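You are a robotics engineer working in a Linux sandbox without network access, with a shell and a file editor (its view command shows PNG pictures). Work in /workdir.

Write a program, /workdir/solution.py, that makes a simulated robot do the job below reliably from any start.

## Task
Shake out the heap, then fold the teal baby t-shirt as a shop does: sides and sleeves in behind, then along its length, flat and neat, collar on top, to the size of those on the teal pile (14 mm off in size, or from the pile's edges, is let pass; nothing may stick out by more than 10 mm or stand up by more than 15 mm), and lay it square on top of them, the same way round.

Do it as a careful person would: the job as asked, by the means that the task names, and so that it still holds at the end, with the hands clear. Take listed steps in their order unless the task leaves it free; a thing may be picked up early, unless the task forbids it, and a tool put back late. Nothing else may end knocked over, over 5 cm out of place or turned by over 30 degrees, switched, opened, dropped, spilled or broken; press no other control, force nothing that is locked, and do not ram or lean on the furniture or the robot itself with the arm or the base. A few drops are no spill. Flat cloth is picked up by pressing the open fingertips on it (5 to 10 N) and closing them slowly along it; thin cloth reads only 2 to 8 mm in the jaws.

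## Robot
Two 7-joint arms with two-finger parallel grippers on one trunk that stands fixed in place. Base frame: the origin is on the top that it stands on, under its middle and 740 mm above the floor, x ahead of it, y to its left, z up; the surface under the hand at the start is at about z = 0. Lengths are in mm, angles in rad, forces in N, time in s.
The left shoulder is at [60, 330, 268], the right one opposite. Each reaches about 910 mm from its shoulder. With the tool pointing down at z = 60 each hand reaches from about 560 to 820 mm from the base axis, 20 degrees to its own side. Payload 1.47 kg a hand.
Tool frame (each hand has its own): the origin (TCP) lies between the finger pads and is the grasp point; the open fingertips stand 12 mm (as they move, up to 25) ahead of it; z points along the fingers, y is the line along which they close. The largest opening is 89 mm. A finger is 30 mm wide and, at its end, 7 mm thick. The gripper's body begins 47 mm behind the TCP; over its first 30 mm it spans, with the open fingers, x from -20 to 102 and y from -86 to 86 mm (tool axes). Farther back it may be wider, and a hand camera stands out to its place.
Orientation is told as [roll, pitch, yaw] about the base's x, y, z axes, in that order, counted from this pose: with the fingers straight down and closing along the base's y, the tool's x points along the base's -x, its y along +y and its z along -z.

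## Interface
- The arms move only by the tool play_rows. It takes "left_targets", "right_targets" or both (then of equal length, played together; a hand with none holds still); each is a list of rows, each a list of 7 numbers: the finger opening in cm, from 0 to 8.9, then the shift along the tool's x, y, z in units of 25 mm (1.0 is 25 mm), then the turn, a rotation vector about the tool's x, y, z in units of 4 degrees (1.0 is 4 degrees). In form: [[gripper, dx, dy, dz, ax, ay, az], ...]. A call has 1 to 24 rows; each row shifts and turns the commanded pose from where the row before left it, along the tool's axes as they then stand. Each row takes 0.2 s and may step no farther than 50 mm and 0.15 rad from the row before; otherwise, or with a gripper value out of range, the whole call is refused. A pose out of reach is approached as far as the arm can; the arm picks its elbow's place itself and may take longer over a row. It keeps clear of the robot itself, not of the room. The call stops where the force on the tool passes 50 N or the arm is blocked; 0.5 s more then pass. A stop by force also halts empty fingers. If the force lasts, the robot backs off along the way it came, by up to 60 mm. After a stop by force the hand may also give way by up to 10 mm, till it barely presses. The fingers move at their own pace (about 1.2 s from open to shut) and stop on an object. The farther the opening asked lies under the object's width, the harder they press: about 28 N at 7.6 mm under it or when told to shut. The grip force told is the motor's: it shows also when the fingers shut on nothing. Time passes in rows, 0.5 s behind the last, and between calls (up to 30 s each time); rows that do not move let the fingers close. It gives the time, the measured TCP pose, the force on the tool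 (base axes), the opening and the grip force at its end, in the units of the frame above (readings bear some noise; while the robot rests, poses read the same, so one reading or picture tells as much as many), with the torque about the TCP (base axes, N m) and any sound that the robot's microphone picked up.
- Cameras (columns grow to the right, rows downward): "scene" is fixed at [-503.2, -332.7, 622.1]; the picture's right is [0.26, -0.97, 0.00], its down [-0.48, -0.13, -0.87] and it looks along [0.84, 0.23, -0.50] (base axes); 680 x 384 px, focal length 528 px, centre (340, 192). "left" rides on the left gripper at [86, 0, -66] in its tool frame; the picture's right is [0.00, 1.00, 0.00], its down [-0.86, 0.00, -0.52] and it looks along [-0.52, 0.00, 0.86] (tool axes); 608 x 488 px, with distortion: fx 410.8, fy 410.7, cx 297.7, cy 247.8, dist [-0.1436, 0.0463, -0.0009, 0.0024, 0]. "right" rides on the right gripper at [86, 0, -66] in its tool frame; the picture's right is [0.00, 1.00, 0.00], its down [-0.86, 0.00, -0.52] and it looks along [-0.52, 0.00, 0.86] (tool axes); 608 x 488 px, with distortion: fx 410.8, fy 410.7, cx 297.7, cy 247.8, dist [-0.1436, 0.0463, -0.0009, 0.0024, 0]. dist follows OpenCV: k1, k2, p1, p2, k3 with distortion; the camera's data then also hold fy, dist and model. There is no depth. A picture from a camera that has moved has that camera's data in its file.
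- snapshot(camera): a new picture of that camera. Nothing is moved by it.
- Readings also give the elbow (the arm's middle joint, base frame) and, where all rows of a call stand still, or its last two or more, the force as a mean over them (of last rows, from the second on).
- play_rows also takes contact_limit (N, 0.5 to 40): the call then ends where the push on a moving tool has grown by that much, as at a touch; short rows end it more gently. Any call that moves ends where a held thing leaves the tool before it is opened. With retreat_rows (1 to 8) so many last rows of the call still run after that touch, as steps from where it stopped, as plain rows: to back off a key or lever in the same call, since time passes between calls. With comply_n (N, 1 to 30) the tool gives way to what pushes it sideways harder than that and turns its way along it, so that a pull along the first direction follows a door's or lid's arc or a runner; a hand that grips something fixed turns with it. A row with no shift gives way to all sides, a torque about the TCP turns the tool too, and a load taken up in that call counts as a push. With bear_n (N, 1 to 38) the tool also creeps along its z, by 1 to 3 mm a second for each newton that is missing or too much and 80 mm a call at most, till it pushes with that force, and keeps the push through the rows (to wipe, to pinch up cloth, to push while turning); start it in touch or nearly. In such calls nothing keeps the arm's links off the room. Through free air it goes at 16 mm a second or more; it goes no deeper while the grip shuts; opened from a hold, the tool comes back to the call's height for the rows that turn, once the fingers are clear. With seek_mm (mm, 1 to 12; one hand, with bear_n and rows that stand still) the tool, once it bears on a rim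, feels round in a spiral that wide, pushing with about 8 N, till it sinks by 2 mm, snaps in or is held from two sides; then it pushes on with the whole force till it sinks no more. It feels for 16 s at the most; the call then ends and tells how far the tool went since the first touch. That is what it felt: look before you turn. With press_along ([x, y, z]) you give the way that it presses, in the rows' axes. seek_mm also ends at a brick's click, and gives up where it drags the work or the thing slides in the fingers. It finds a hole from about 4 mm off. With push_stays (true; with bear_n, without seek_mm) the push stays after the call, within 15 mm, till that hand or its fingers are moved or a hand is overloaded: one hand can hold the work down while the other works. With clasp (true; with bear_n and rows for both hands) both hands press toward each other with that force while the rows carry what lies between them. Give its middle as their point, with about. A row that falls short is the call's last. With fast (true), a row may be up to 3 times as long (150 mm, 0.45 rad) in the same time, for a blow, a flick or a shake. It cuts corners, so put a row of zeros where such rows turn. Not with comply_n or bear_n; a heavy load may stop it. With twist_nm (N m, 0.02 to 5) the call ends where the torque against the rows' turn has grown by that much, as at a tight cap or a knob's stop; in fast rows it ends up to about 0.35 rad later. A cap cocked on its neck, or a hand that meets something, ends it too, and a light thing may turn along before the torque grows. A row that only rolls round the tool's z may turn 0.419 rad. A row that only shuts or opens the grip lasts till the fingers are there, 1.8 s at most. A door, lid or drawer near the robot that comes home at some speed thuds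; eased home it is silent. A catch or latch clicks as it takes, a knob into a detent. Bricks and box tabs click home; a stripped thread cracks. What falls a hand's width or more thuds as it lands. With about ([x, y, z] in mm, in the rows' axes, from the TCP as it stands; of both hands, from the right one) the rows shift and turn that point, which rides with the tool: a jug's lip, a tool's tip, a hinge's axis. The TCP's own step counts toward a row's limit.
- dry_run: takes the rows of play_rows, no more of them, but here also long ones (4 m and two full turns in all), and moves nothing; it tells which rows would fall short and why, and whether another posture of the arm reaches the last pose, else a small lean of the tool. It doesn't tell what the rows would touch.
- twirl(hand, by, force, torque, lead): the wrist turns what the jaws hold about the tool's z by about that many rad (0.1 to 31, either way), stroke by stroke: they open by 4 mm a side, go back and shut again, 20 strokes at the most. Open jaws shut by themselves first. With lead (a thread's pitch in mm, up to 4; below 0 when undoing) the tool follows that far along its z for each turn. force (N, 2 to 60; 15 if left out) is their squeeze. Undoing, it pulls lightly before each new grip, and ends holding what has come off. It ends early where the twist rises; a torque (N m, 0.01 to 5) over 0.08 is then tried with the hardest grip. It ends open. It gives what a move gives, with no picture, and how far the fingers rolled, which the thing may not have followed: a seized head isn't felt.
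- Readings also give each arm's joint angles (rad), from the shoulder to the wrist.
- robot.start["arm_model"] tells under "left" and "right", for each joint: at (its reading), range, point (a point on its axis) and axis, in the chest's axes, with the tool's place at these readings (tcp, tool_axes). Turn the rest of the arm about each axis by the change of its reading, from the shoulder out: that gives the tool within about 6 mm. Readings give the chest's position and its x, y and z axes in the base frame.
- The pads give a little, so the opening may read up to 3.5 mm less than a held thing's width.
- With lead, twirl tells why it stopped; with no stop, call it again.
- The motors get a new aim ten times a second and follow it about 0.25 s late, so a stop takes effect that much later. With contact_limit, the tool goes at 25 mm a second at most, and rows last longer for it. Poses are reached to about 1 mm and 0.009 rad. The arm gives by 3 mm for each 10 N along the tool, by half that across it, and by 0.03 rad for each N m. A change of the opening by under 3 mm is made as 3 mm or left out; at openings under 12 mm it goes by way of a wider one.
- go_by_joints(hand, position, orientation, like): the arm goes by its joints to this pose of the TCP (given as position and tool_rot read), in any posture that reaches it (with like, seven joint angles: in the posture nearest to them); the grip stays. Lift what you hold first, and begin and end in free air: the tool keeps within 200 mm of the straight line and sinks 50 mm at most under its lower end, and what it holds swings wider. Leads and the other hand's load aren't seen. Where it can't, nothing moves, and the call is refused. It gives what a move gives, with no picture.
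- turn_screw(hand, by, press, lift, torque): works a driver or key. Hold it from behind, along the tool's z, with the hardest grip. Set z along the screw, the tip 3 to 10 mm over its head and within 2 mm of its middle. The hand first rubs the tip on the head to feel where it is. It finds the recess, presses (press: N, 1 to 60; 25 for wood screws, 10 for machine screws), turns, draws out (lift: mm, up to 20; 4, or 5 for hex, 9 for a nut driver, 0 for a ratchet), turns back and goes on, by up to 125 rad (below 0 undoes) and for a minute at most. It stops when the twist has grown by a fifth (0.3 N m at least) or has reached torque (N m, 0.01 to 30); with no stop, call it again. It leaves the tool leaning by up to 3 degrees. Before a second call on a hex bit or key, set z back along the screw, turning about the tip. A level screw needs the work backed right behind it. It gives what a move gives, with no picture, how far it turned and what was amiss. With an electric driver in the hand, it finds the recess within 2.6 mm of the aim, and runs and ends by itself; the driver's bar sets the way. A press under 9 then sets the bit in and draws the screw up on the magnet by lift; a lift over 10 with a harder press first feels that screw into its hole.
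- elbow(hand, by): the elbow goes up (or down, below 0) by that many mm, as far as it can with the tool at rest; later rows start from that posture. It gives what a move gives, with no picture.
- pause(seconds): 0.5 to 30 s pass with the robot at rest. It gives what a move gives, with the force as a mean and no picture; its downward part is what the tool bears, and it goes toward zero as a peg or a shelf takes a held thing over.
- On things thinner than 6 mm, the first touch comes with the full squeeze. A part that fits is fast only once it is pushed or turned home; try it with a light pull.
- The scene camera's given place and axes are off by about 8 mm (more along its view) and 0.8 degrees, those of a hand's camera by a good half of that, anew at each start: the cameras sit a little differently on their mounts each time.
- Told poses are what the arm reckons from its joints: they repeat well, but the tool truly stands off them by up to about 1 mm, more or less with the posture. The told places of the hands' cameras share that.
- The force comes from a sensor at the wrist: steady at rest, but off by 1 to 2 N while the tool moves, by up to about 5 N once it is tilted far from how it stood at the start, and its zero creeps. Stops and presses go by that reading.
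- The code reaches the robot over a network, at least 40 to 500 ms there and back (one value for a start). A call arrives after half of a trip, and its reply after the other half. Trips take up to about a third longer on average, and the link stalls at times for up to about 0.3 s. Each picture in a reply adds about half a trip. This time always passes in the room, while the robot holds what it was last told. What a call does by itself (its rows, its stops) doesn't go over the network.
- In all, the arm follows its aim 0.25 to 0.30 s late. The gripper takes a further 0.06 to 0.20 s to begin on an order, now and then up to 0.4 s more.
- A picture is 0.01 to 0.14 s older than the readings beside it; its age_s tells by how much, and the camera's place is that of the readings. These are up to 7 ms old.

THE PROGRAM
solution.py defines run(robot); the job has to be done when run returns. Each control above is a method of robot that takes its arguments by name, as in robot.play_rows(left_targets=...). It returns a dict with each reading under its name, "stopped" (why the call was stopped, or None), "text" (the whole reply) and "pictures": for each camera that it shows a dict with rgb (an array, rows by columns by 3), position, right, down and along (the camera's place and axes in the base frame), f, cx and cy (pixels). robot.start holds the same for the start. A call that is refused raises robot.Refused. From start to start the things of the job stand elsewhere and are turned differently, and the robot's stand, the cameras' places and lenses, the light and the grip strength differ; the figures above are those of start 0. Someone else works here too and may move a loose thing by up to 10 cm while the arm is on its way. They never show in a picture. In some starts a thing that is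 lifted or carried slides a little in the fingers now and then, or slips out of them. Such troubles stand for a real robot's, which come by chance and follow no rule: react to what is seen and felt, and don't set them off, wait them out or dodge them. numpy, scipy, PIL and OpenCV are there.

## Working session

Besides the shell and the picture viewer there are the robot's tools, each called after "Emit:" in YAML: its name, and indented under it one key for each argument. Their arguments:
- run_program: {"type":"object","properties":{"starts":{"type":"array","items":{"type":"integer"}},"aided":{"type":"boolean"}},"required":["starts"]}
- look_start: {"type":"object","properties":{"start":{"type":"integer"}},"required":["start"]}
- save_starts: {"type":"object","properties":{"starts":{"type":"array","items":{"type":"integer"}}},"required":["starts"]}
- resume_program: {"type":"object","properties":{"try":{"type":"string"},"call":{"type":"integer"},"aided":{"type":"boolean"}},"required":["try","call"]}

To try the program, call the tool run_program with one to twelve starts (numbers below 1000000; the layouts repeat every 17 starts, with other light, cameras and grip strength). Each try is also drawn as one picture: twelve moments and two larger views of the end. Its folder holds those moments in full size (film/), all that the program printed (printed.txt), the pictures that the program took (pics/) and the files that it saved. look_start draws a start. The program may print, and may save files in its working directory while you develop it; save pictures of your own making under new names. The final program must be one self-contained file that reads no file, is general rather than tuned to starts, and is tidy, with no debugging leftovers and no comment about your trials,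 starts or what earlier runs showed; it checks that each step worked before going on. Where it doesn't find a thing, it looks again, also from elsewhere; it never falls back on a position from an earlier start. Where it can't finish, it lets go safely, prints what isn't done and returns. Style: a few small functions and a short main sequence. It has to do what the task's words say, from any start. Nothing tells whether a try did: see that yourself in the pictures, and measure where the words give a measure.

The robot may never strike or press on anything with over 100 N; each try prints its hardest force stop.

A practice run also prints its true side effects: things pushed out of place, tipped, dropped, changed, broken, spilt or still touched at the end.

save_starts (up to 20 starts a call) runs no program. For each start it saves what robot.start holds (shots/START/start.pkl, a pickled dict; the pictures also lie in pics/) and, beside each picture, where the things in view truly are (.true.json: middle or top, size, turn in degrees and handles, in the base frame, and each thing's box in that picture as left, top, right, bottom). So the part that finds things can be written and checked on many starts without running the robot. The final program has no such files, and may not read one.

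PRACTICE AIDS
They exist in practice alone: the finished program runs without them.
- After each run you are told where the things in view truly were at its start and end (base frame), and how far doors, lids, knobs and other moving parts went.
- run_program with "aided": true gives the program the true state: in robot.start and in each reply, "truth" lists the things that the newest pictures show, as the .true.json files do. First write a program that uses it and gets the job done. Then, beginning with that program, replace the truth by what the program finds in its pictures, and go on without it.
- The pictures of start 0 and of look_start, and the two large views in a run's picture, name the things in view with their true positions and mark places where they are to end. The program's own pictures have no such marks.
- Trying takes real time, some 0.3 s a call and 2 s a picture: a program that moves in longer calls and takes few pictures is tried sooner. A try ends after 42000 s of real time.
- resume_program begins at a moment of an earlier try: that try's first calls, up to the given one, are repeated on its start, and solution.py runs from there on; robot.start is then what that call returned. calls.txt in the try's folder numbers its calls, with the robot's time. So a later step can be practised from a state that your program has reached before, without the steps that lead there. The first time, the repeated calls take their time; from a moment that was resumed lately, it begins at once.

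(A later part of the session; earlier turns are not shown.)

View /workdir/tmp/a.png

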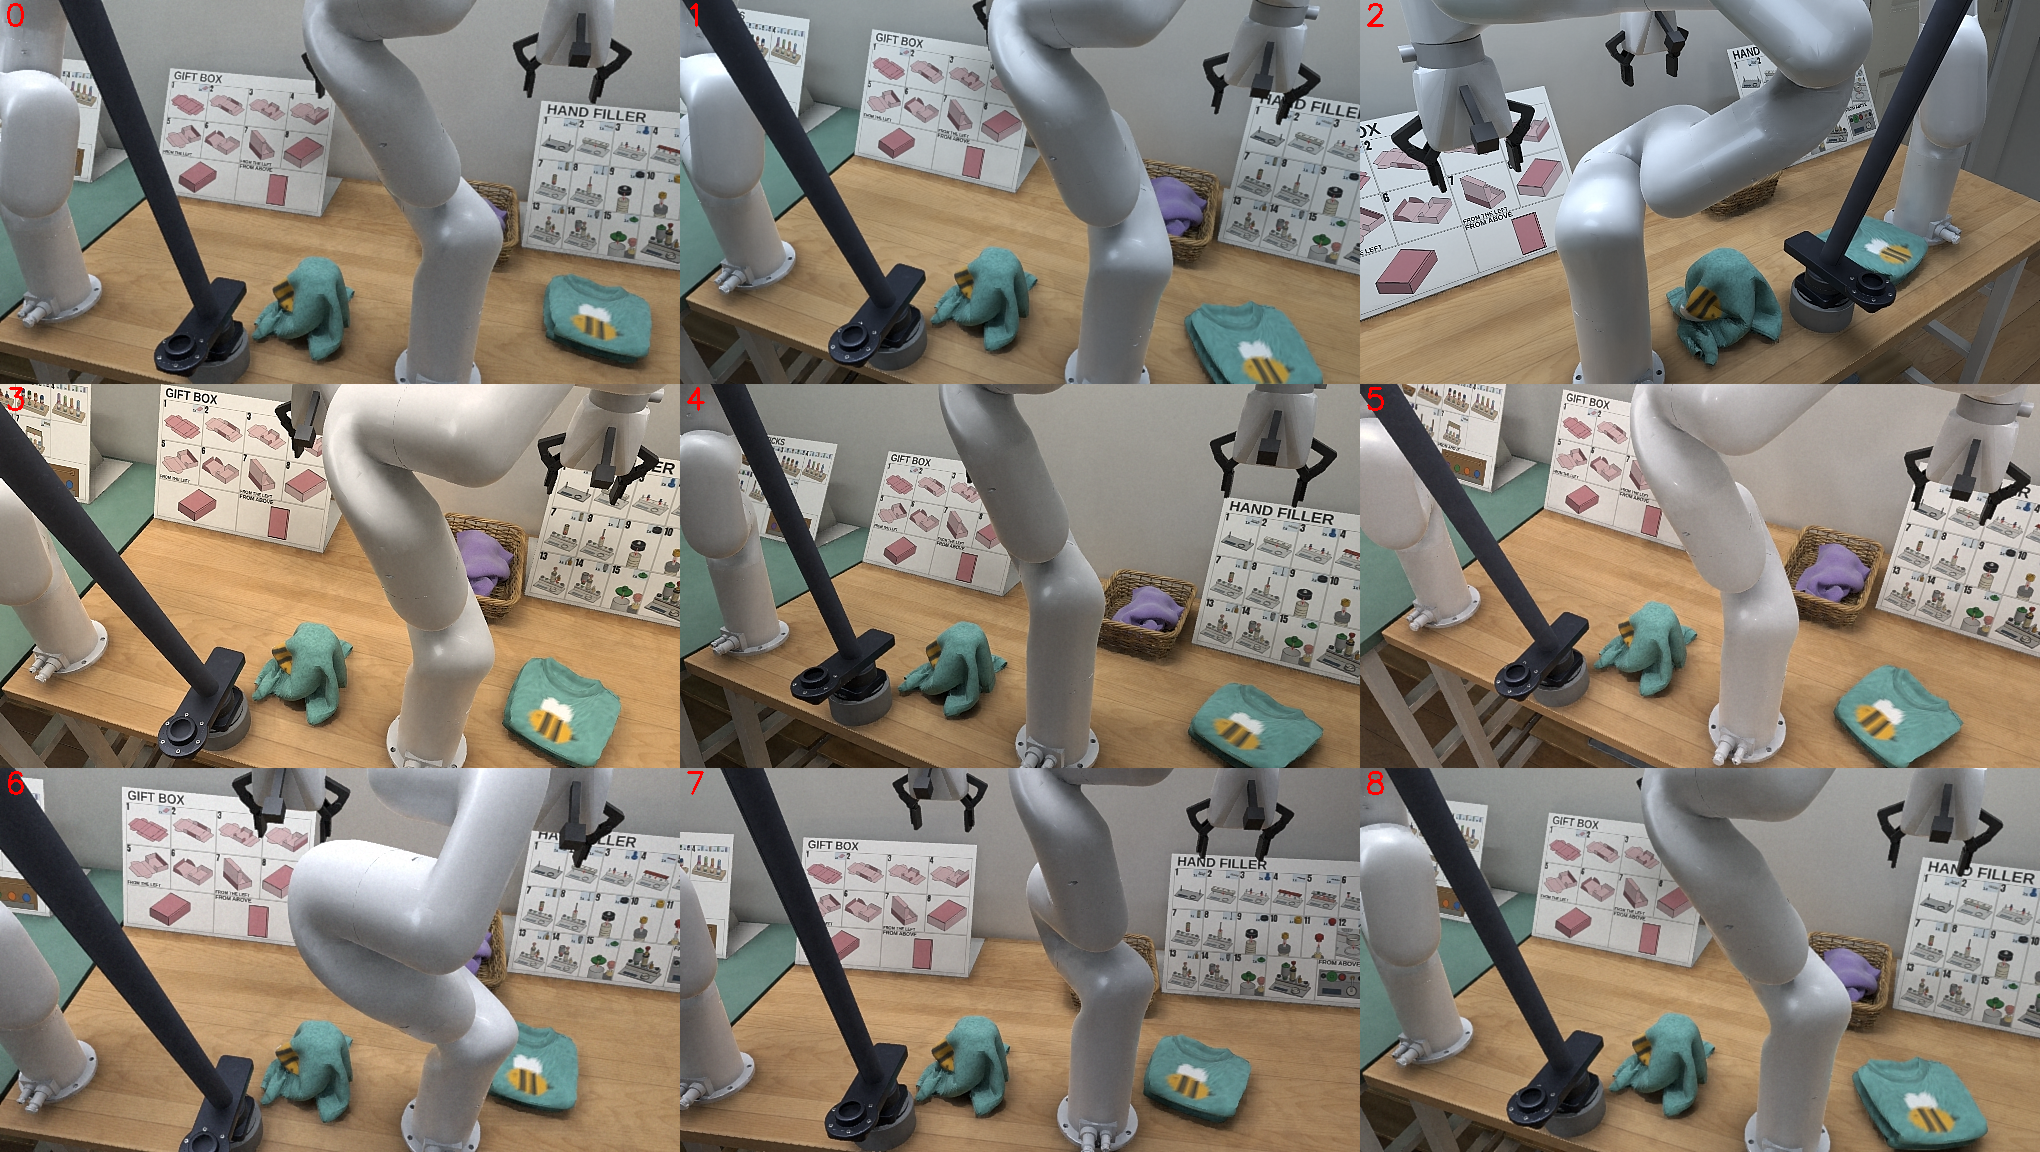

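View /workdir/tmp/b.png

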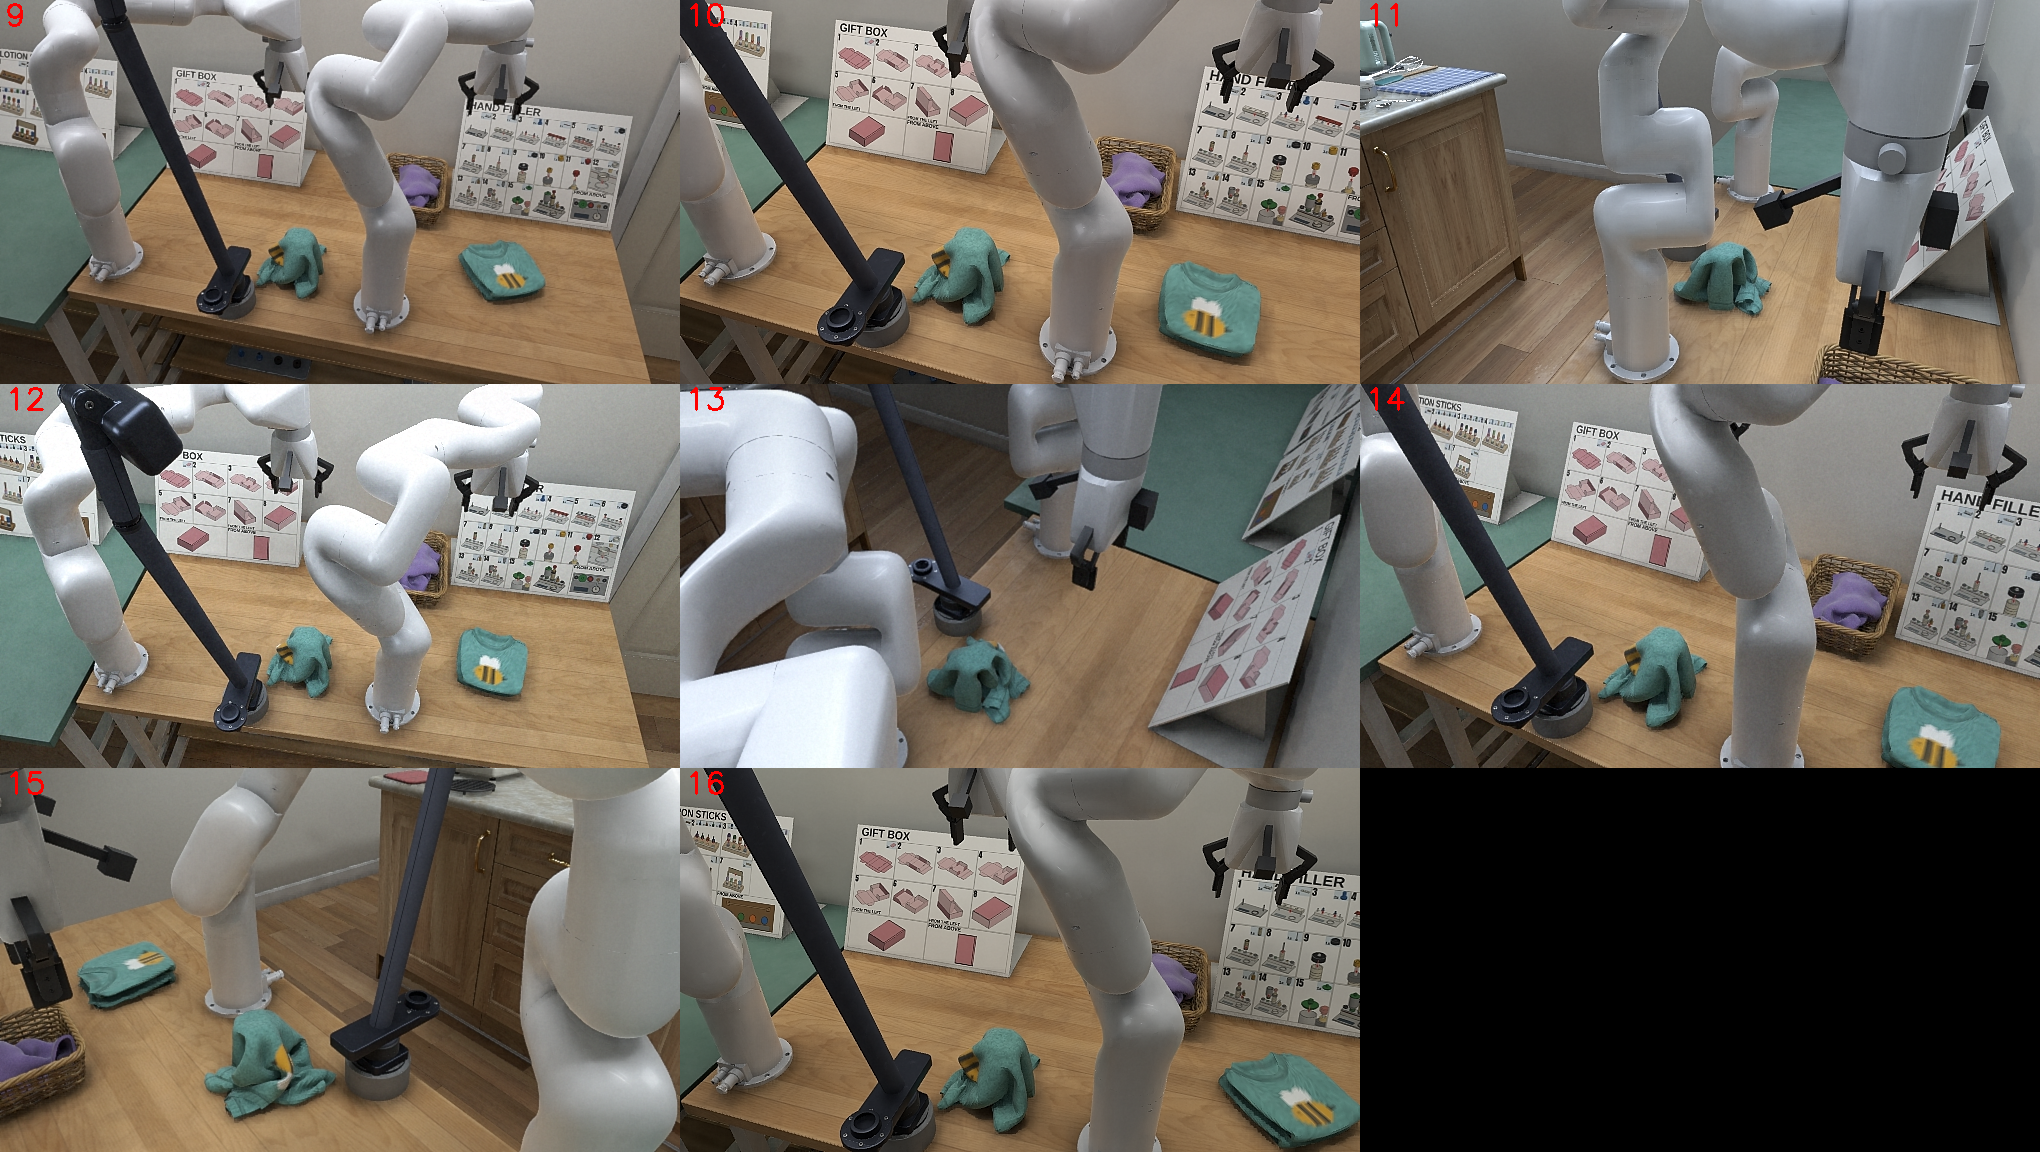

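```bash
mkdir -p /workdir/dev && cd /workdir/dev && cat > lib0.py <<'EOF'
import time
import numpy as np
import cv2
from scipy.spatial.transform import Rotation as Rot

DOWN = np.diag([-1.0, 1.0, -1.0])
HANDS = ("left", "right")


def tool(yaw=0.0, pitch=0.0, roll=0.0):
    """degrees; tilt (roll about x, pitch about y) then yaw"""
    return Rot.from_euler("xyz", [roll, pitch, yaw], degrees=True).as_matrix() @ DOWN


class Bot:
    def __init__(self, robot):
        self.r = robot
        self.last = robot.start
        self.grip = {h: min(89.0, self.last[h + "_gripper_width"]) for h in HANDS}
        for h in HANDS:
            if self.grip[h] < 15:
                self.grip[h] = 0.0
        self.cmd = {h: self.pose(h) for h in HANDS}

    def pose(self, h):
        return (np.array(self.last[h + "_position"], float),
                Rot.from_euler("xyz", self.last[h + "_tool_rot"]).as_matrix() @ DOWN)

    def rows(self, h, poses, grips, start=None):
        p, R = start or self.pose(h)
        out = []
        for (q, S), g in zip(poses, grips):
            d = R.T @ (q - p) / 25
            a = Rot.from_matrix(R.T @ S).as_rotvec(degrees=True) / 4
            out.append([float(np.clip(g / 10, 0, 8.9))] + [float(v) for v in np.r_[d, a]])
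            p, R = q, S
        return out

    def play(self, paths, grips=None, **kw):
        n = max(len(p) for p in paths.values())
        for i in range(0, n, 24):
            args = {}
            for h, path in paths.items():
                path = list(path) + [path[-1]] * (n - len(path))
                g = (grips or {}).get(h, self.grip[h])
                g = list(g) + [g[-1]] * (n - len(g)) if np.ndim(g) else [g] * n
                args[h + "_targets"] = self.rows(h, path[i:i + 24], g[i:i + 24])
                self.grip[h] = g[min(i + 24, n) - 1]
            self.last = self.r.play_rows(**args, **kw)
            if self.last["stopped"]:
                print("stopped:", self.last["stopped"])
                break
        return self.last

    def line(self, a, b, n):
        (p, R), (q, S) = a, b
        v = Rot.from_matrix(R.T @ S).as_rotvec()
        return [(p + (q - p) * t, R @ Rot.from_rotvec(v * t).as_matrix()) for t in np.arange(1, n + 1) / n]

    def go(self, step=45, grips=None, turn=0.14, kw=None, **goals):
        n = 1
        G = {}
        for h, g in goals.items():
            p, R = self.pose(h)
            q, S = (g if isinstance(g, tuple) and len(g) == 2 else (g, R))
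            q = np.array(q, float)
            G[h] = (q, S)
            n = max(n, int(np.ceil(np.linalg.norm(q - p) / step)), int(np.ceil(Rot.from_matrix(R.T @ S).magnitude() / turn)))
        r = self.play({h: self.line(self.pose(h), G[h], n) for h in G}, grips, **(kw or {}))
        for h in G:
            e = np.linalg.norm(self.pose(h)[0] - G[h][0])
            if e > 4:
                print("  off by", round(e, 1), h, G[h][0], self.pose(h)[0])
        return r

    def jaws(self, n=1, kw=None, **w):
        return self.play({h: [self.pose(h)] * n for h in w}, w, **(kw or {}))

    def snap(self, cam):
        r = self.r.snapshot(camera=cam)
        self.shot = r
        return r["pictures"][cam]

    def show(self, tag=""):
        r = self.last
        print(tag, "t=%.1f" % r["time_s"], *["%s %s %s w=%s F=%s" % (h[0], r[h + "_position"], r[h + "_tool_rot"], r[h + "_gripper_width"], r[h + "_ft_force"]) for h in HANDS])

    def truth(self, r=None):
        r = r or self.shot
        t = r.get("truth")
        if isinstance(t, dict):
            t = t["things"]
        for x in t or []:
            if x["name"].startswith("teal"):
                print("   truth", {k: v for k, v in x.items() if k not in ("box", "name")})
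                return x

EOF
cat > mk.sh <<'EOF'
#!/bin/bash
cat /workdir/dev/lib0.py "$@" > /workdir/solution.py
EOF
chmod +x mk.sh
cat > e1.py <<'EOF'
def run(robot):
    b = Bot(robot)
    print([a for a in dir(robot) if not a.startswith('_')])
    t0 = time.time()
    r = b.go(left=([330, 150, 420], tool(0, 31)), right=([300, -480, 420], tool(0, 31)))
    print(r["text"]); print(r.keys(), r["pictures"].keys(), time.time() - t0)
    b.snap("left"); b.snap("right"); b.truth()
    b.go(left=([180, 0, 330], tool(0, 31)), right=([200, -530, 300], tool(0, 31)))
    b.show()
    b.snap("left"); b.snap("right"); b.truth()
    print(time.time() - t0)
EOF
./mk.sh e1.py
```

```text
(no output)
```

Emit:
run_program:
  starts: [0]
  aided: true

```text
start 0: the program ran to its end; ended at 5 s after 6 calls; force stops 0; side effects: none; picture: runs/003_start0/film.png
truly, at the start (base frame, mm): teal baby t-shirt middle [133.0, -106.0, 32.0], its own corners (two of the hem, then the upper outer ends) [[86.0, -141.0, 2.0], [119.0, -129.0, 2.0], [216.0, -157.0, 5.0], [98.0, -33.0, 6.0]], the middle of its top edge [217.0, -61.0, 8.0], 23% lying open; box leaflet middle [537.0, 180.0, 133.0], turned -90.0 degrees; purple washcloth middle [469.0, -359.0, 28.0], its own corners [[479.0, -351.0, 11.0], [563.0, -323.0, 19.0], [568.0, -302.0, 27.0], [359.0, -298.0, 27.0]], 25% lying open; small wicker basket middle [463.0, -350.0, 35.0], turned -90.0 degrees; folded baby t-shirt middle [245.0, -573.0, 30.0], turned -99.0 degrees; filler leaflet middle [537.0, -670.0, 133.0], turned -90.0 degrees; folded baby t-shirt middle [253.0, -578.0, 10.0], turned -101.0 degrees
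truly, at the end (base frame, mm): teal baby t-shirt middle [133.0, -106.0, 32.0], its own corners (two of the hem, then the upper outer ends) [[86.0, -141.0, 2.0], [119.0, -129.0, 2.0], [216.0, -157.0, 5.0], [98.0, -33.0, 6.0]], the middle of its top edge [217.0, -61.0, 8.0], 23% lying open; folded baby t-shirt middle [245.0, -573.0, 30.0], turned -99.0 degrees; folded baby t-shirt middle [253.0, -578.0, 10.0], turned -101.0 degrees; purple washcloth middle [469.0, -359.0, 28.0], its own corners [[479.0, -351.0, 11.0], [563.0, -323.0, 19.0], [568.0, -302.0, 27.0], [359.0, -298.0, 27.0]], 25% lying open; filler leaflet middle [537.0, -670.0, 133.0], turned -90.0 degrees; small wicker basket middle [463.0, -350.0, 35.0], turned -90.0 degrees
['Refused', 'start']
time_s: 2.1
left_position: [330.1, 150.2, 419.7]
left_tool_rot: [-0.007, 0.539, 0.0]
left_ft_force: [-0.3, 0.5, 0.2]
left_wrist_torque: [-0.05, -0.05, 0.03]
left_gripper_width: 88.8
left_finger_force: 0.0
left_joint angles: [0.305, -0.07, 0.089, 1.567, 0.25, 2.133, -2.667]
left_elbow: [89.0, 315.9, 564.0]
right_position: [299.8, -479.4, 420.5]
right_tool_rot: [-0.003, 0.536, -0.002]
right_ft_force: [-0.9, -0.6, -1.2]
right_wrist_torque: [0.1, -0.01, -0.05]
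right_gripper_width: 88.8
right_finger_force: 0.0
right_joint angles: [-1.126, -0.267, 0.627, 1.71, -0.14, 2.107, 2.545]
right_elbow: [71.8, -284.0, 561.8]
left joints allow a turn about the tool's z of: [0.349, -5.76]
right joints allow a turn about the tool's z of: [0.524, -5.76]
chest position: [0.1, 0.2, 268.0]
chest axes: [[1.0, 0.0001, 0.0], [-0.0001, 1.0, 0.0], [0.0, 0.0, 1.0]]
dict_keys(['stopped', 'text', 'time_s', 'left_position', 'left_tool_rot', 'left_ft_force', 'left_wrist_torque', 'left_gripper_width', 'left_finger_force', 'left_joint angles', 'left_elbow', 'right_position', 'right_tool_rot', 'right_ft_force', 'right_wrist_torque', 'right_gripper_width', 'right_finger_force', 'right_joint angles', 'right_elbow', "left joints allow a turn about the tool's z of", "right joints allow a turn about the tool's z of", 'chest position', 'chest axes', 'truth', 'pictures']) dict_keys([]) 1.1613450050354004
   truth {'centre': [133.0, -106.0, 32.0], 'corners': [[53.0, -35.0, 13.0], [52.0, -167.0, 14.0], [209.0, -166.0, 6.0], [217.0, -61.0, 8.0]], 'top_z': 108.0, 'own_corners': [[86.0, -141.0, 2.0], [119.0, -129.0, 2.0], [216.0, -157.0, 5.0], [98.0, -33.0, 6.0]], 'lies_open': 0.23, 'neck': [217.0, -61.0, 8.0]}
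 t=4.6 l [178.8, 0.5, 329.8] [0.007, 0.546, 0.002] w=88.8 F=[-0.3, 0.3, 0.4] r [198.9, -530.1, 299.6] [0.0, 0.541, -0.001] w=88.8 F=[-0.9, -0.8, -1.4]
   truth {'centre': [133.0, -106.0, 32.0], 'corners': [[53.0, -35.0, 13.0], [52.0, -167.0, 14.0], [209.0, -166.0, 6.0], [217.0, -61.0, 8.0]], 'top_z': 108.0, 'own_corners': [[86.0, -141.0, 2.0], [119.0, -129.0, 2.0], [216.0, -157.0, 5.0], [98.0, -33.0, 6.0]], 'lies_open': 0.23, 'neck': [217.0, -61.0, 8.0]}
4.339936971664429
```

```bash
cd /workdir; ls -R runs/003_start0 | head -50; cat runs/003_start0/calls.txt; cat > dev/tile.py <<'EOF'
#!/usr/bin/env python3
import sys, cv2, numpy as np, os
def tile(files, out, cols=3, scale=1.0):
    ims=[]
    for f in files:
        im=cv2.imread(f) if isinstance(f,str) else f
        im=cv2.resize(im,None,fx=scale,fy=scale,interpolation=cv2.INTER_AREA)
        if isinstance(f,str): cv2.putText(im,os.path.basename(f)[:-4],(3,14),0,0.45,(0,0,255),1)
        ims.append(im)
    H=max(i.shape[0] for i in ims); W=max(i.shape[1] for i in ims)
    cols=min(cols,len(ims))
    rows=-(-len(ims)//cols)
    o=np.zeros((rows*H,cols*W,3),np.uint8)
    for k,i in enumerate(ims):
        o[k//cols*H:k//cols*H+i.shape[0],k%cols*W:k%cols*W+i.shape[1]]=i
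    cv2.imwrite(out,o)
if __name__=="__main__":
    tile(sys.argv[3:],'/workdir/tmp/t.png',int(sys.argv[1]),float(sys.argv[2]))
EOF
chmod +x dev/tile.py; dev/tile.py 2 1 $(ls runs/003_start0/pics/*.png | tail -4)
```

```text
runs/003_start0:
calls.txt
film
film.png
pics
printed.txt
solution.py

runs/003_start0/film:
00_0s.png
01_0s.png
02_0s.png
03_5s.png
04_5s.png
05_5s.png
06_5s.png
07_5s.png
08_5s.png
09_5s.png
10_5s.png
11_5s.png

runs/003_start0/pics:
000_left.json
000_left.png
000_right.json
000_right.png
000_scene.json
000_scene.png
002_left.json
002_left.png
003_right.json
003_right.png
005_left.json
005_left.png
006_right.json
006_right.png
1 2.1 s play_rows
2 2.3 s snapshot
3 2.5 s snapshot
4 4.6 s play_rows
5 4.8 s snapshot
6 5.1 s snapshot
```

View /workdir/tmp/t.png

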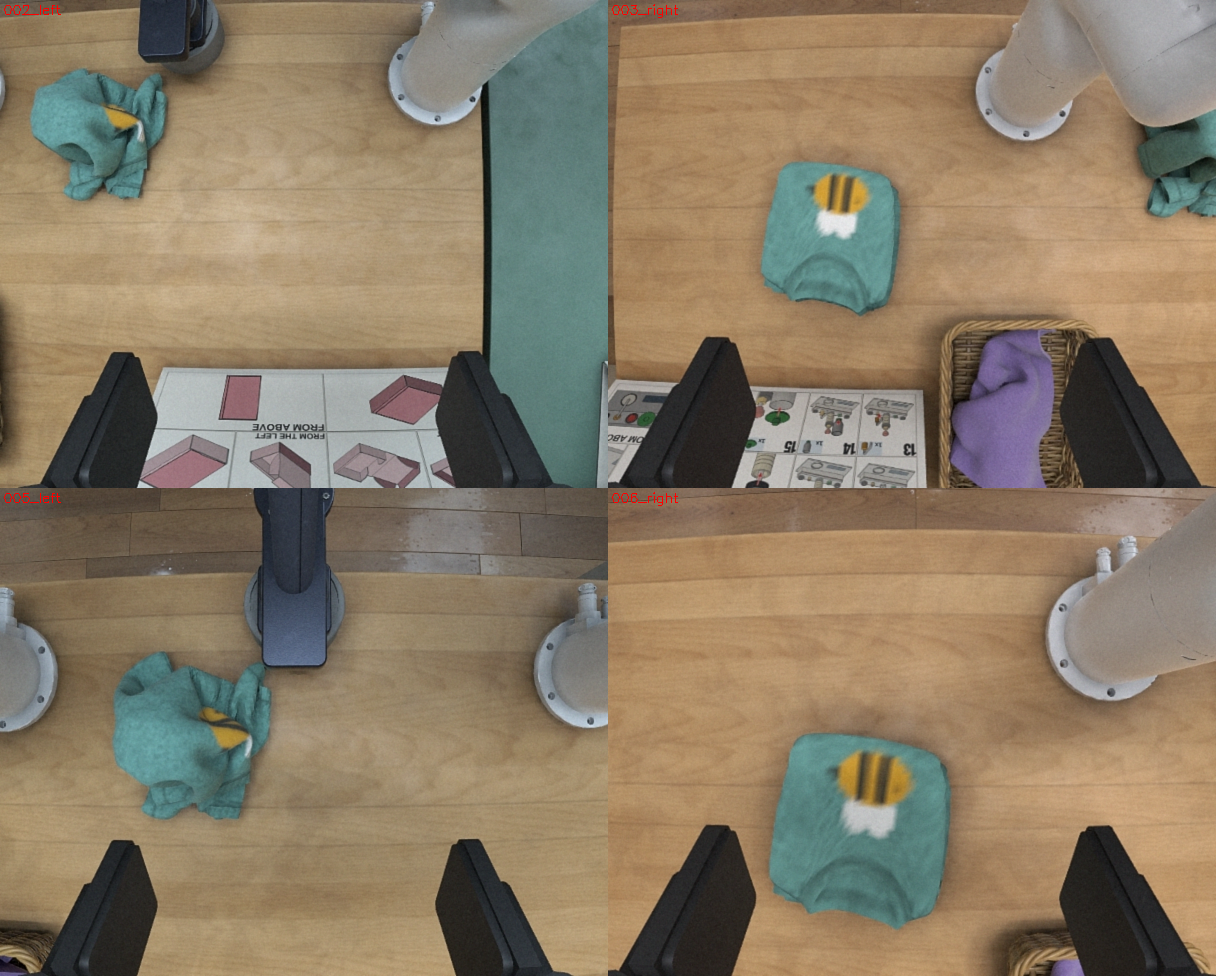

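View /workdir/runs/003_start0/film.png

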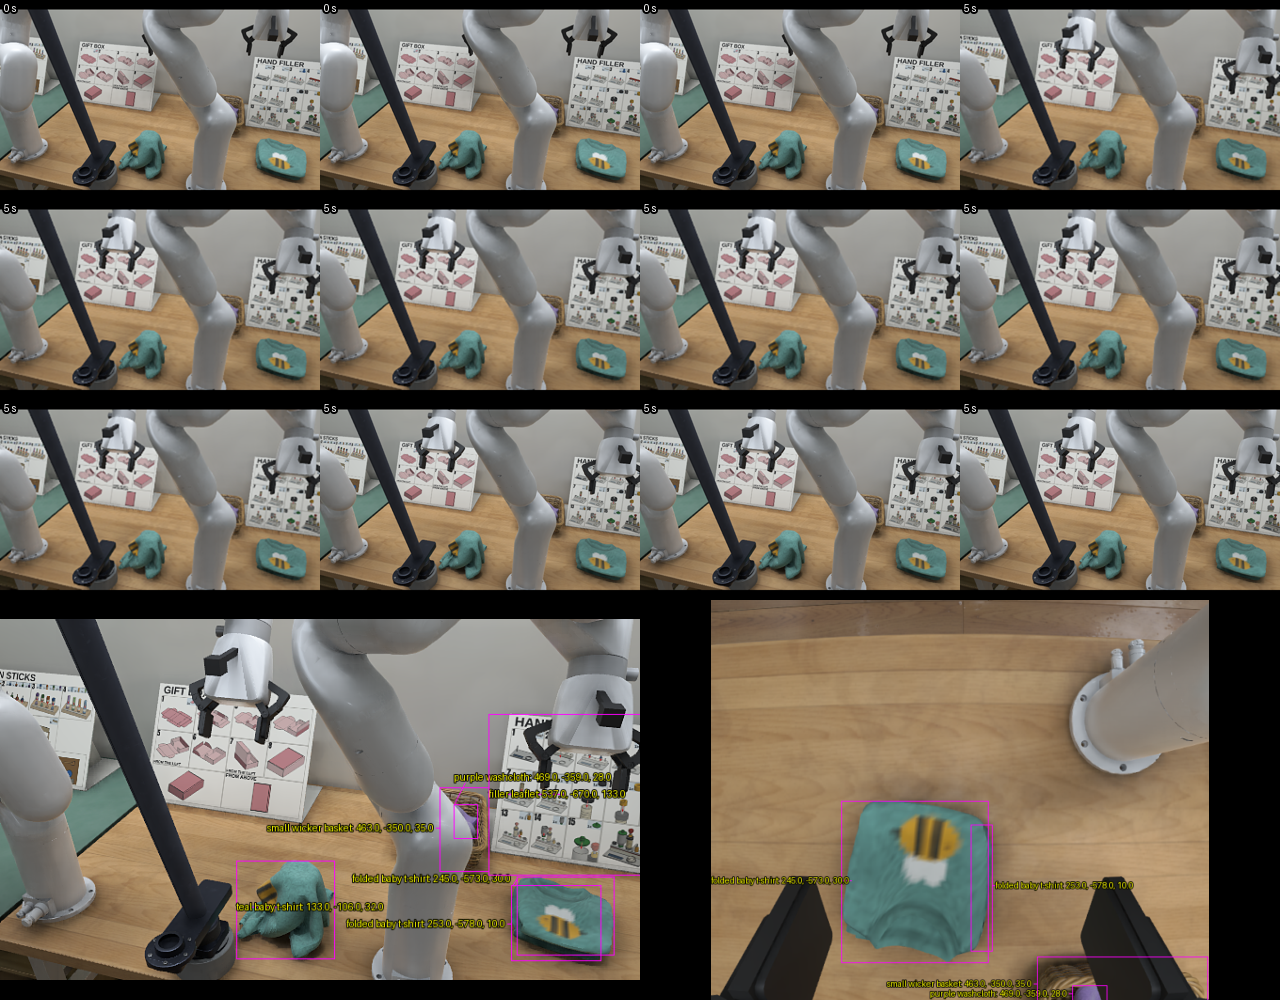

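```bash
cd /workdir/dev && cat > e2.py <<'EOF'
def look_at(b, h, target, dist, yaw, tilt):
    """camera at dist from the target, its axis tilted by tilt (deg) from straight down toward heading yaw"""
    R = tool(yaw, 31.1 - tilt)
    along = R @ np.array([-0.517, 0, 0.856])
    cam = np.array(target) - dist * along
    return (cam - R @ np.array([86, 0, -66]), R)

def run(robot):
    b = Bot(robot)
    t0 = time.time()
    b.go(left=([330, 150, 420], tool(0, 31)))
    b.go(right=([330, -250, 330], tool(90)))
    b.go(right=look_at(b, "right", [140, -100, 30], 270, 170, 35)); b.show(); b.snap("right")
    b.go(right=look_at(b, "right", [140, -100, 30], 270, 130, 10)); b.show(); b.snap("right")
    b.go(right=([330, -250, 330], tool(90)))
    b.go(left=([300, 50, 330], tool(180)))
    b.go(left=look_at(b, "left", [140, -100, 30], 270, 240, 45)); b.show(); b.snap("left")
    b.go(left=look_at(b, "left", [140, -100, 30], 270, 270, 5)); b.show(); b.snap("left")
    print(time.time() - t0)
EOF
./mk.sh e2.py
```

```text
(no output)
```

Emit:
run_program:
  starts: [0]
  aided: true

```text
start 0: the program ran to its end; ended at 24 s after 12 calls; force stops 0; side effects: none; picture: runs/004_start0/film.png
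truly, at the start (base frame, mm): teal baby t-shirt middle [133.0, -106.0, 32.0], its own corners (two of the hem, then the upper outer ends) [[86.0, -141.0, 2.0], [119.0, -129.0, 2.0], [216.0, -157.0, 5.0], [98.0, -33.0, 6.0]], the middle of its top edge [217.0, -61.0, 8.0], 23% lying open; box leaflet middle [537.0, 180.0, 133.0], turned -90.0 degrees; purple washcloth middle [469.0, -359.0, 28.0], its own corners [[479.0, -351.0, 11.0], [563.0, -323.0, 19.0], [568.0, -302.0, 27.0], [359.0, -298.0, 27.0]], 25% lying open; small wicker basket middle [463.0, -350.0, 35.0], turned -90.0 degrees; folded baby t-shirt middle [245.0, -573.0, 30.0], turned -99.0 degrees; filler leaflet middle [537.0, -670.0, 133.0], turned -90.0 degrees; folded baby t-shirt middle [253.0, -578.0, 10.0], turned -101.0 degrees
truly, at the end (base frame, mm): teal baby t-shirt middle [133.0, -106.0, 32.0], its own corners (two of the hem, then the upper outer ends) [[86.0, -141.0, 2.0], [119.0, -129.0, 2.0], [216.0, -157.0, 5.0], [98.0, -33.0, 6.0]], the middle of its top edge [217.0, -61.0, 8.0], 23% lying open; small wicker basket middle [463.0, -350.0, 35.0], turned -90.0 degrees; purple washcloth middle [469.0, -359.0, 28.0], its own corners [[479.0, -351.0, 11.0], [563.0, -323.0, 19.0], [568.0, -302.0, 27.0], [359.0, -298.0, 27.0]], 25% lying open; folded baby t-shirt middle [245.0, -573.0, 30.0], turned -99.0 degrees
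 t=8.2 l [329.7, 150.1, 420.0] [-0.001, 0.538, 0.0] w=88.8 F=[-0.2, 0.4, 0.2] r [203.5, -111.0, 191.9] [-0.002, -0.072, 2.964] w=88.8 F=[-0.2, -0.1, -0.2]
 t=10.5 l [329.7, 150.0, 420.0] [-0.001, 0.538, 0.0] w=88.8 F=[-0.1, 0.5, 0.3] r [134.2, -92.8, 203.1] [-0.002, 0.37, 2.267] w=88.8 F=[0.4, -0.5, 0.5]
 t=20.6 l [185.5, -20.5, 176.7] [-0.002, -0.236, -2.091] w=88.8 F=[-0.2, -0.3, -0.4] r [330.6, -249.6, 329.9] [-0.002, -0.002, 1.573] w=88.8 F=[-0.1, 0.1, -0.1]
  off by 15.9 left [ 140.         -124.51745794  201.85865342] [ 146.  -110.   199.1]
 t=23.4 l [146.0, -110.0, 199.1] [-0.023, 0.354, -1.651] w=88.8 F=[0.1, -0.1, 0.3] r [330.6, -249.8, 329.9] [-0.002, -0.002, 1.573] w=88.8 F=[-0.1, 0.2, -0.2]
13.5241539478302
```

```bash
cd /workdir; dev/tile.py 2 1 $(ls $(ls -d runs/* | tail -1)/pics/*.png | tail -4)
```

```text
(no output)
```

View /workdir/tmp/t.png

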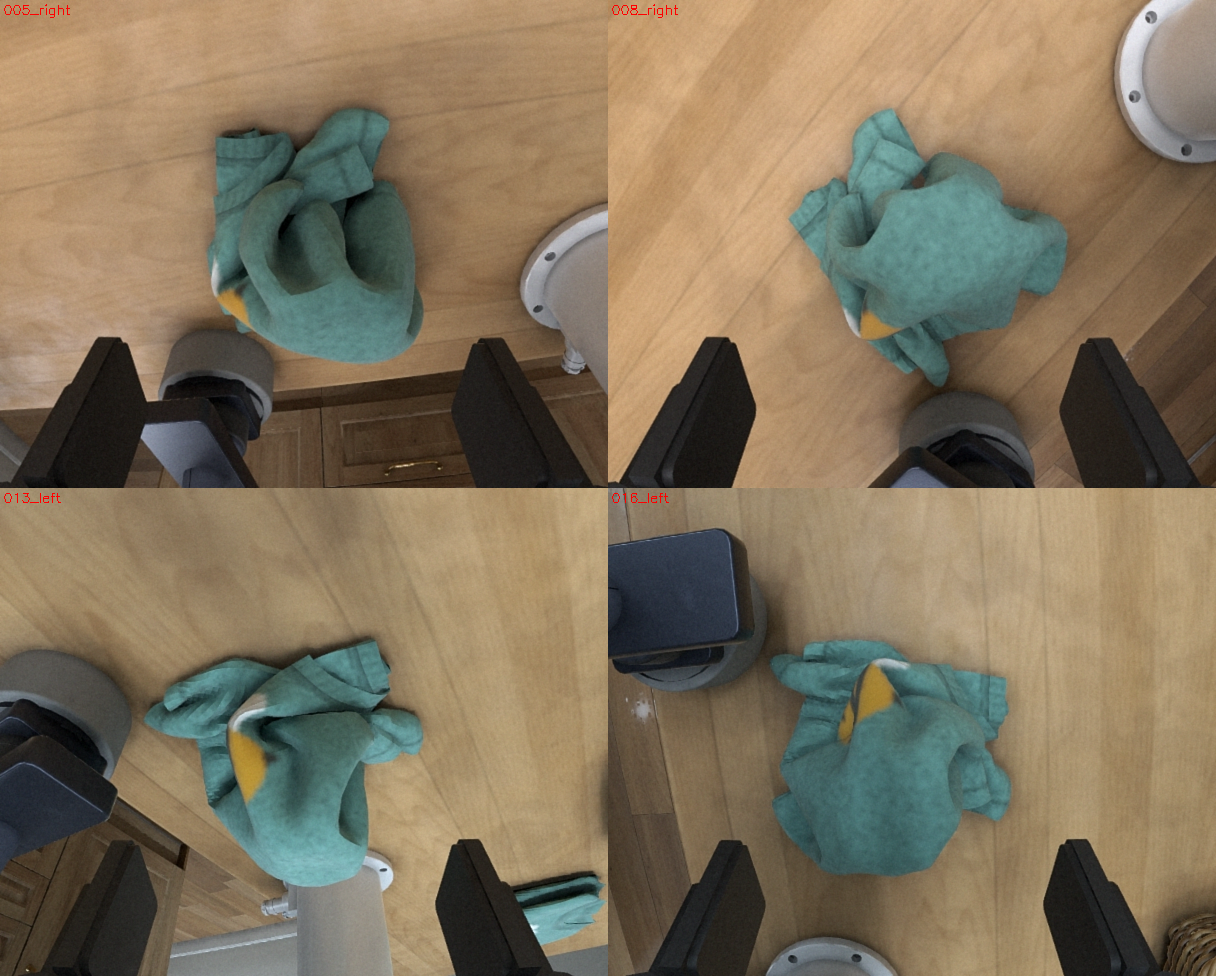

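```bash
cd /workdir/dev && cat >> lib0.py <<'EOF'

def look_at(target, dist, yaw, tilt):
    """camera at dist from the target, its axis tilted by tilt (deg) from straight down toward heading yaw"""
    R = tool(yaw, 31.1 - tilt)
    along = R @ np.array([-0.517, 0, 0.856])
    cam = np.array(target) - dist * along
    return (cam - R @ np.array([86, 0, -66]), R)

EOF
cat > e3.py <<'EOF'
def run(robot):
    b = Bot(robot)
    t0 = time.time()
    b.go(left=([330, 50, 330], tool(90)), right=([330, -400, 330], tool(90)))
    b.go(left=([300, 0, 250], tool(180)), right=look_at([260, 0, 150], 420, 100, 55))
    b.snap("right")
    b.go(left=([208, -62, 120], tool(180)), grips={"left": 60})
    b.go(left=([208, -62, 40], tool(180)))
    b.go(left=([208, -62, 5], tool(180)), step=5, kw=dict(contact_limit=4)); b.show("touch")
    print(time.time() - t0)
    b.play({"left": [b.pose("left")] * 10}, {"left": list(np.linspace(54, 0, 10))}, bear_n=6); b.show("pinch")
    print(b.last["text"][-300:])
    print(time.time() - t0)
    b.snap("left")
    b.go(left=([260, 0, 200], tool(180))); b.show(); b.snap("right"); b.truth()
    b.go(left=([260, 0, 450], tool(180)), right=look_at([260, 0, 250], 420, 100, 70)); b.show(); b.snap("right"); b.truth()
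    print(time.time() - t0)
    b.snap("scene")
EOF
./mk.sh e3.py
```

```text
(no output)
```

Emit:
run_program:
  starts: [0]
  aided: true

```text
start 0: the program ran to its end; ended at 24 s after 13 calls; force stops 0; side effects: baby tee is still touched; picture: runs/005_start0/film.png
truly, at the start (base frame, mm): teal baby t-shirt middle [133.0, -106.0, 32.0], its own corners (two of the hem, then the upper outer ends) [[86.0, -141.0, 2.0], [119.0, -129.0, 2.0], [216.0, -157.0, 5.0], [98.0, -33.0, 6.0]], the middle of its top edge [217.0, -61.0, 8.0], 23% lying open; box leaflet middle [537.0, 180.0, 133.0], turned -90.0 degrees; purple washcloth middle [469.0, -359.0, 28.0], its own corners [[479.0, -351.0, 11.0], [563.0, -323.0, 19.0], [568.0, -302.0, 27.0], [359.0, -298.0, 27.0]], 25% lying open; small wicker basket middle [463.0, -350.0, 35.0], turned -90.0 degrees; folded baby t-shirt middle [245.0, -573.0, 30.0], turned -99.0 degrees; filler leaflet middle [537.0, -670.0, 133.0], turned -90.0 degrees; folded baby t-shirt middle [253.0, -578.0, 10.0], turned -101.0 degrees
truly, at the end (base frame, mm): teal baby t-shirt middle [219.0, -4.0, 291.0], its own corners (two of the hem, then the upper outer ends) [[167.0, -3.0, 120.0], [190.0, -11.0, 132.0], [250.0, -32.0, 268.0], [270.0, -11.0, 269.0]], the middle of its top edge [265.0, 1.0, 431.0], 13% lying open; small wicker basket middle [463.0, -350.0, 35.0], turned -90.0 degrees
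stopped: stopped in row 6 (left hand): the force on the tool changed by as much as was asked; the commanded pose now lies on the row's line, as far along as the tool got
  off by 19.6 left [208. -62.   5.] [209.  -62.7  24.6]
touch t=11.1 l [209.0, -62.7, 24.6] [0.007, -0.003, -3.138] w=60.0 F=[-0.4, 0.1, 1.6] r [301.8, -235.9, 365.3] [0.005, -0.415, 1.745] w=88.8 F=[-0.2, 0.5, -0.6]
14.922340154647827
pinch t=19.5 l [209.1, -64.0, 28.1] [0.012, 0.0, -3.142] w=6.9 F=[-0.1, -0.6, 6.6] r [301.8, -236.0, 365.3] [0.005, -0.415, 1.745] w=88.8 F=[-0.2, 0.6, -0.7]
: 88.8
right_finger_force: 0.1
right_joint angles: [-0.408, -0.763, 0.229, 2.288, 0.541, 1.766, 1.203]
right_elbow: [-86.9, -252.9, 515.0]
left joints allow a turn about the tool's z of: [5.061, -1.745]
chest position: [0.1, 0.2, 268.0]
chest axes: [[1.0, 0.0, 0.0], [0.0, 1.0, 0.0], [0.0, 0.0, 1.0]]
92.96757745742798
 t=21.5 l [259.2, 0.8, 197.0] [-0.005, 0.002, -3.14] w=6.4 F=[-0.1, 0.0, -0.3] r [301.8, -235.9, 365.3] [0.005, -0.415, 1.745] w=88.8 F=[-0.3, 0.5, -0.7]
   truth {'centre': [195.0, -35.0, 67.0], 'corners': [[70.0, -103.0, 5.0], [139.0, -166.0, 6.0], [267.0, 0.0, 178.0], [206.0, 52.0, 2.0]], 'top_z': 190.0, 'own_corners': [[90.0, -103.0, 2.0], [122.0, -122.0, 2.0], [235.0, -15.0, 16.0], [249.0, 21.0, 16.0]], 'lies_open': 0.26, 'neck': [264.0, 3.0, 178.0]}
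 t=23.8 l [260.8, -1.0, 450.8] [-0.003, 0.0, 3.136] w=6.4 F=[0.1, 0.1, -0.4] r [310.1, -282.4, 396.3] [-0.002, -0.679, 1.747] w=88.8 F=[-0.3, 1.0, -1.2]
   truth {'centre': [223.0, 8.0, 291.0], 'corners': [[160.0, 24.0, 127.0], [167.0, -13.0, 133.0], [277.0, -16.0, 308.0], [263.0, 61.0, 280.0]], 'top_z': 441.0, 'own_corners': [[177.0, 28.0, 120.0], [200.0, 19.0, 132.0], [252.0, -20.0, 266.0], [272.0, -1.0, 269.0]], 'lies_open': 0.11, 'neck': [265.0, 1.0, 431.0]}
125.36351037025452
```

```bash
cd /workdir; dev/tile.py 3 1 $(ls $(ls -d runs/* | tail -1)/pics/*.png | tail -5)
```

```text
(no output)
```

View /workdir/tmp/t.png

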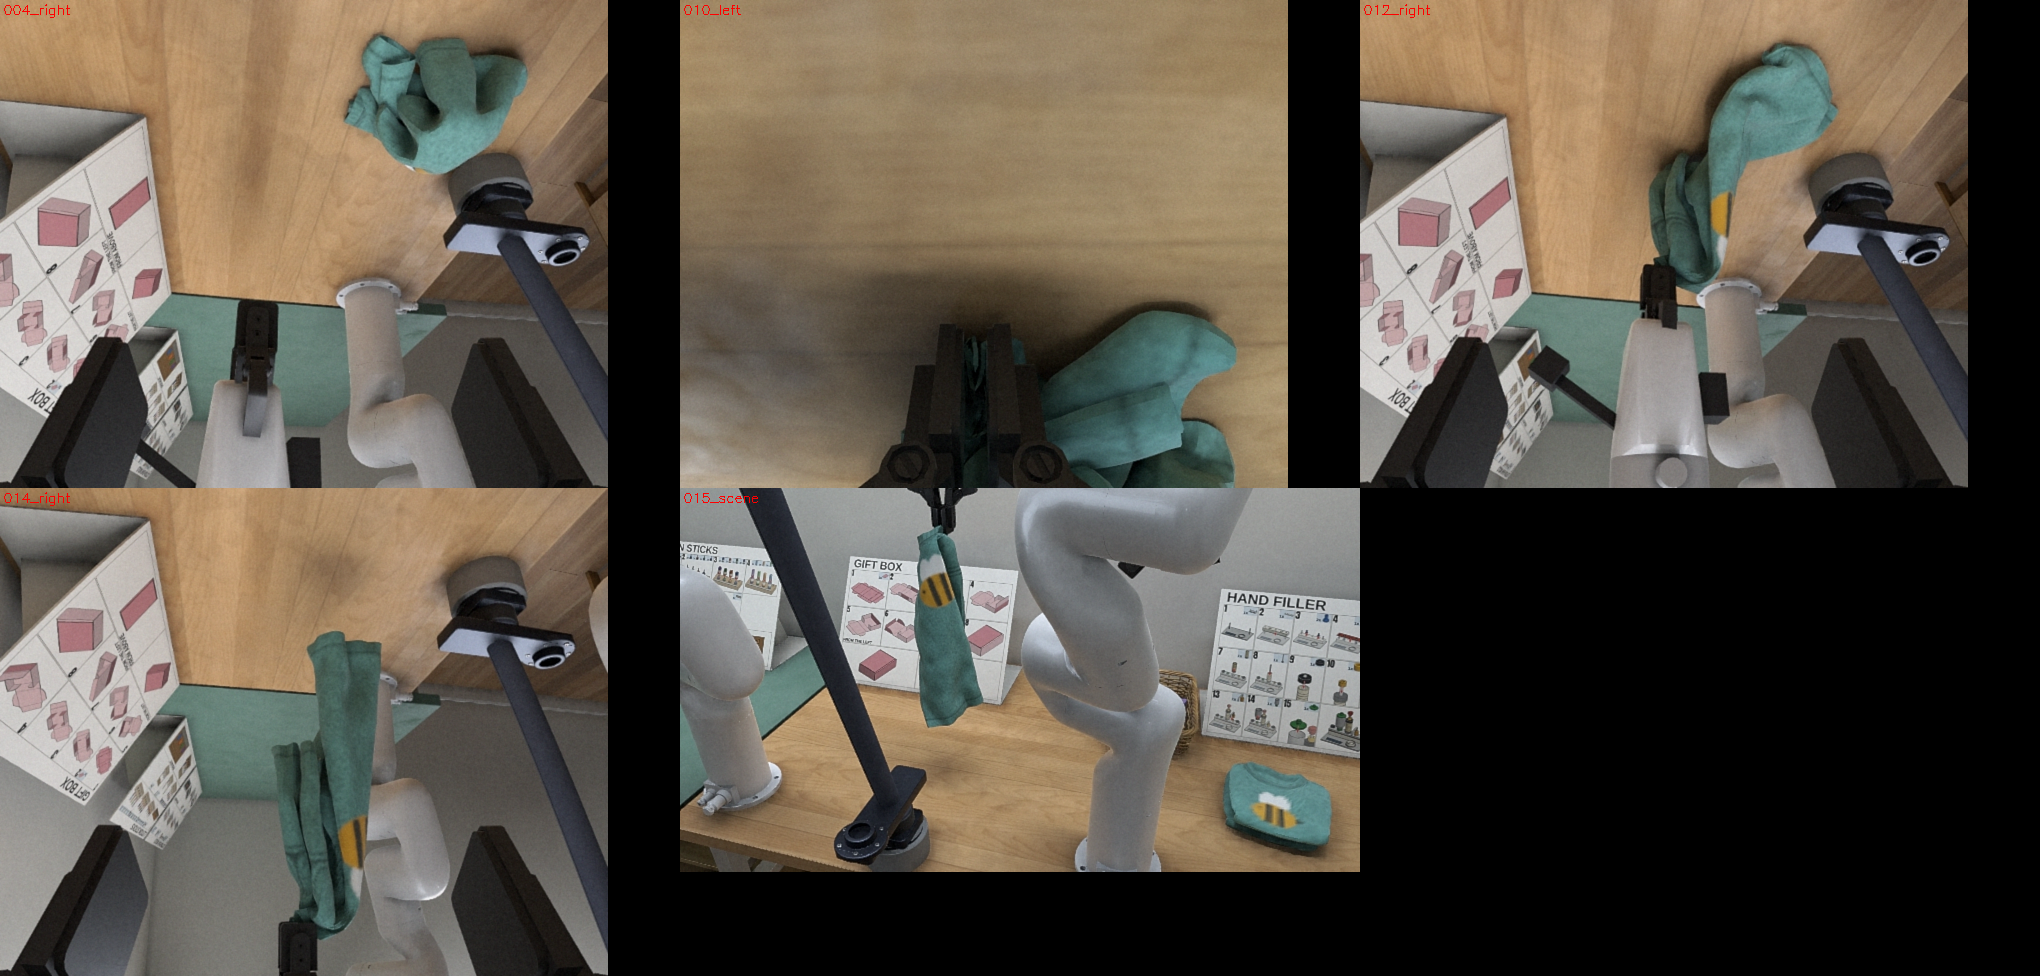

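```bash
cd /workdir/dev && cat > e4.py <<'EOF'
def run(robot):
    b = Bot(robot)
    t0 = time.time()
    print("T0", t0 % 10000)
    b.go(left=([330, 150, 300], tool(90)))
    b.go(left=([280, 150, 45], tool(90)))
    for w in (89, 75, 60, 45, 30, 15, 0):
        b.go(left=([280, 150, 32], tool(90)), grips={"left": w})
        b.jaws(left=w)
        b.go(left=([280, 150, 5], tool(90)), step=2, kw=dict(contact_limit=3))
        p = b.pose("left")
        b.go(left=(p[0] - [0, 0, 1.5], p[1]))
        r = robot.pause(seconds=0.5)
        print(w, r["left_gripper_width"], r["left_position"], r["left_ft_force"], r["time_s"])
    print("T1", time.time() % 10000)
EOF
sed -i 's/print("stopped:", self.last\["stopped"\])/print("stopped:", self.last["stopped"][:70]) if "as was asked" not in self.last["stopped"] else None/; s/if e > 4:/if e > 4 and not (kw or {}).get("contact_limit"):/' lib0.py
./mk.sh e4.py
```

```text
(no output)
```

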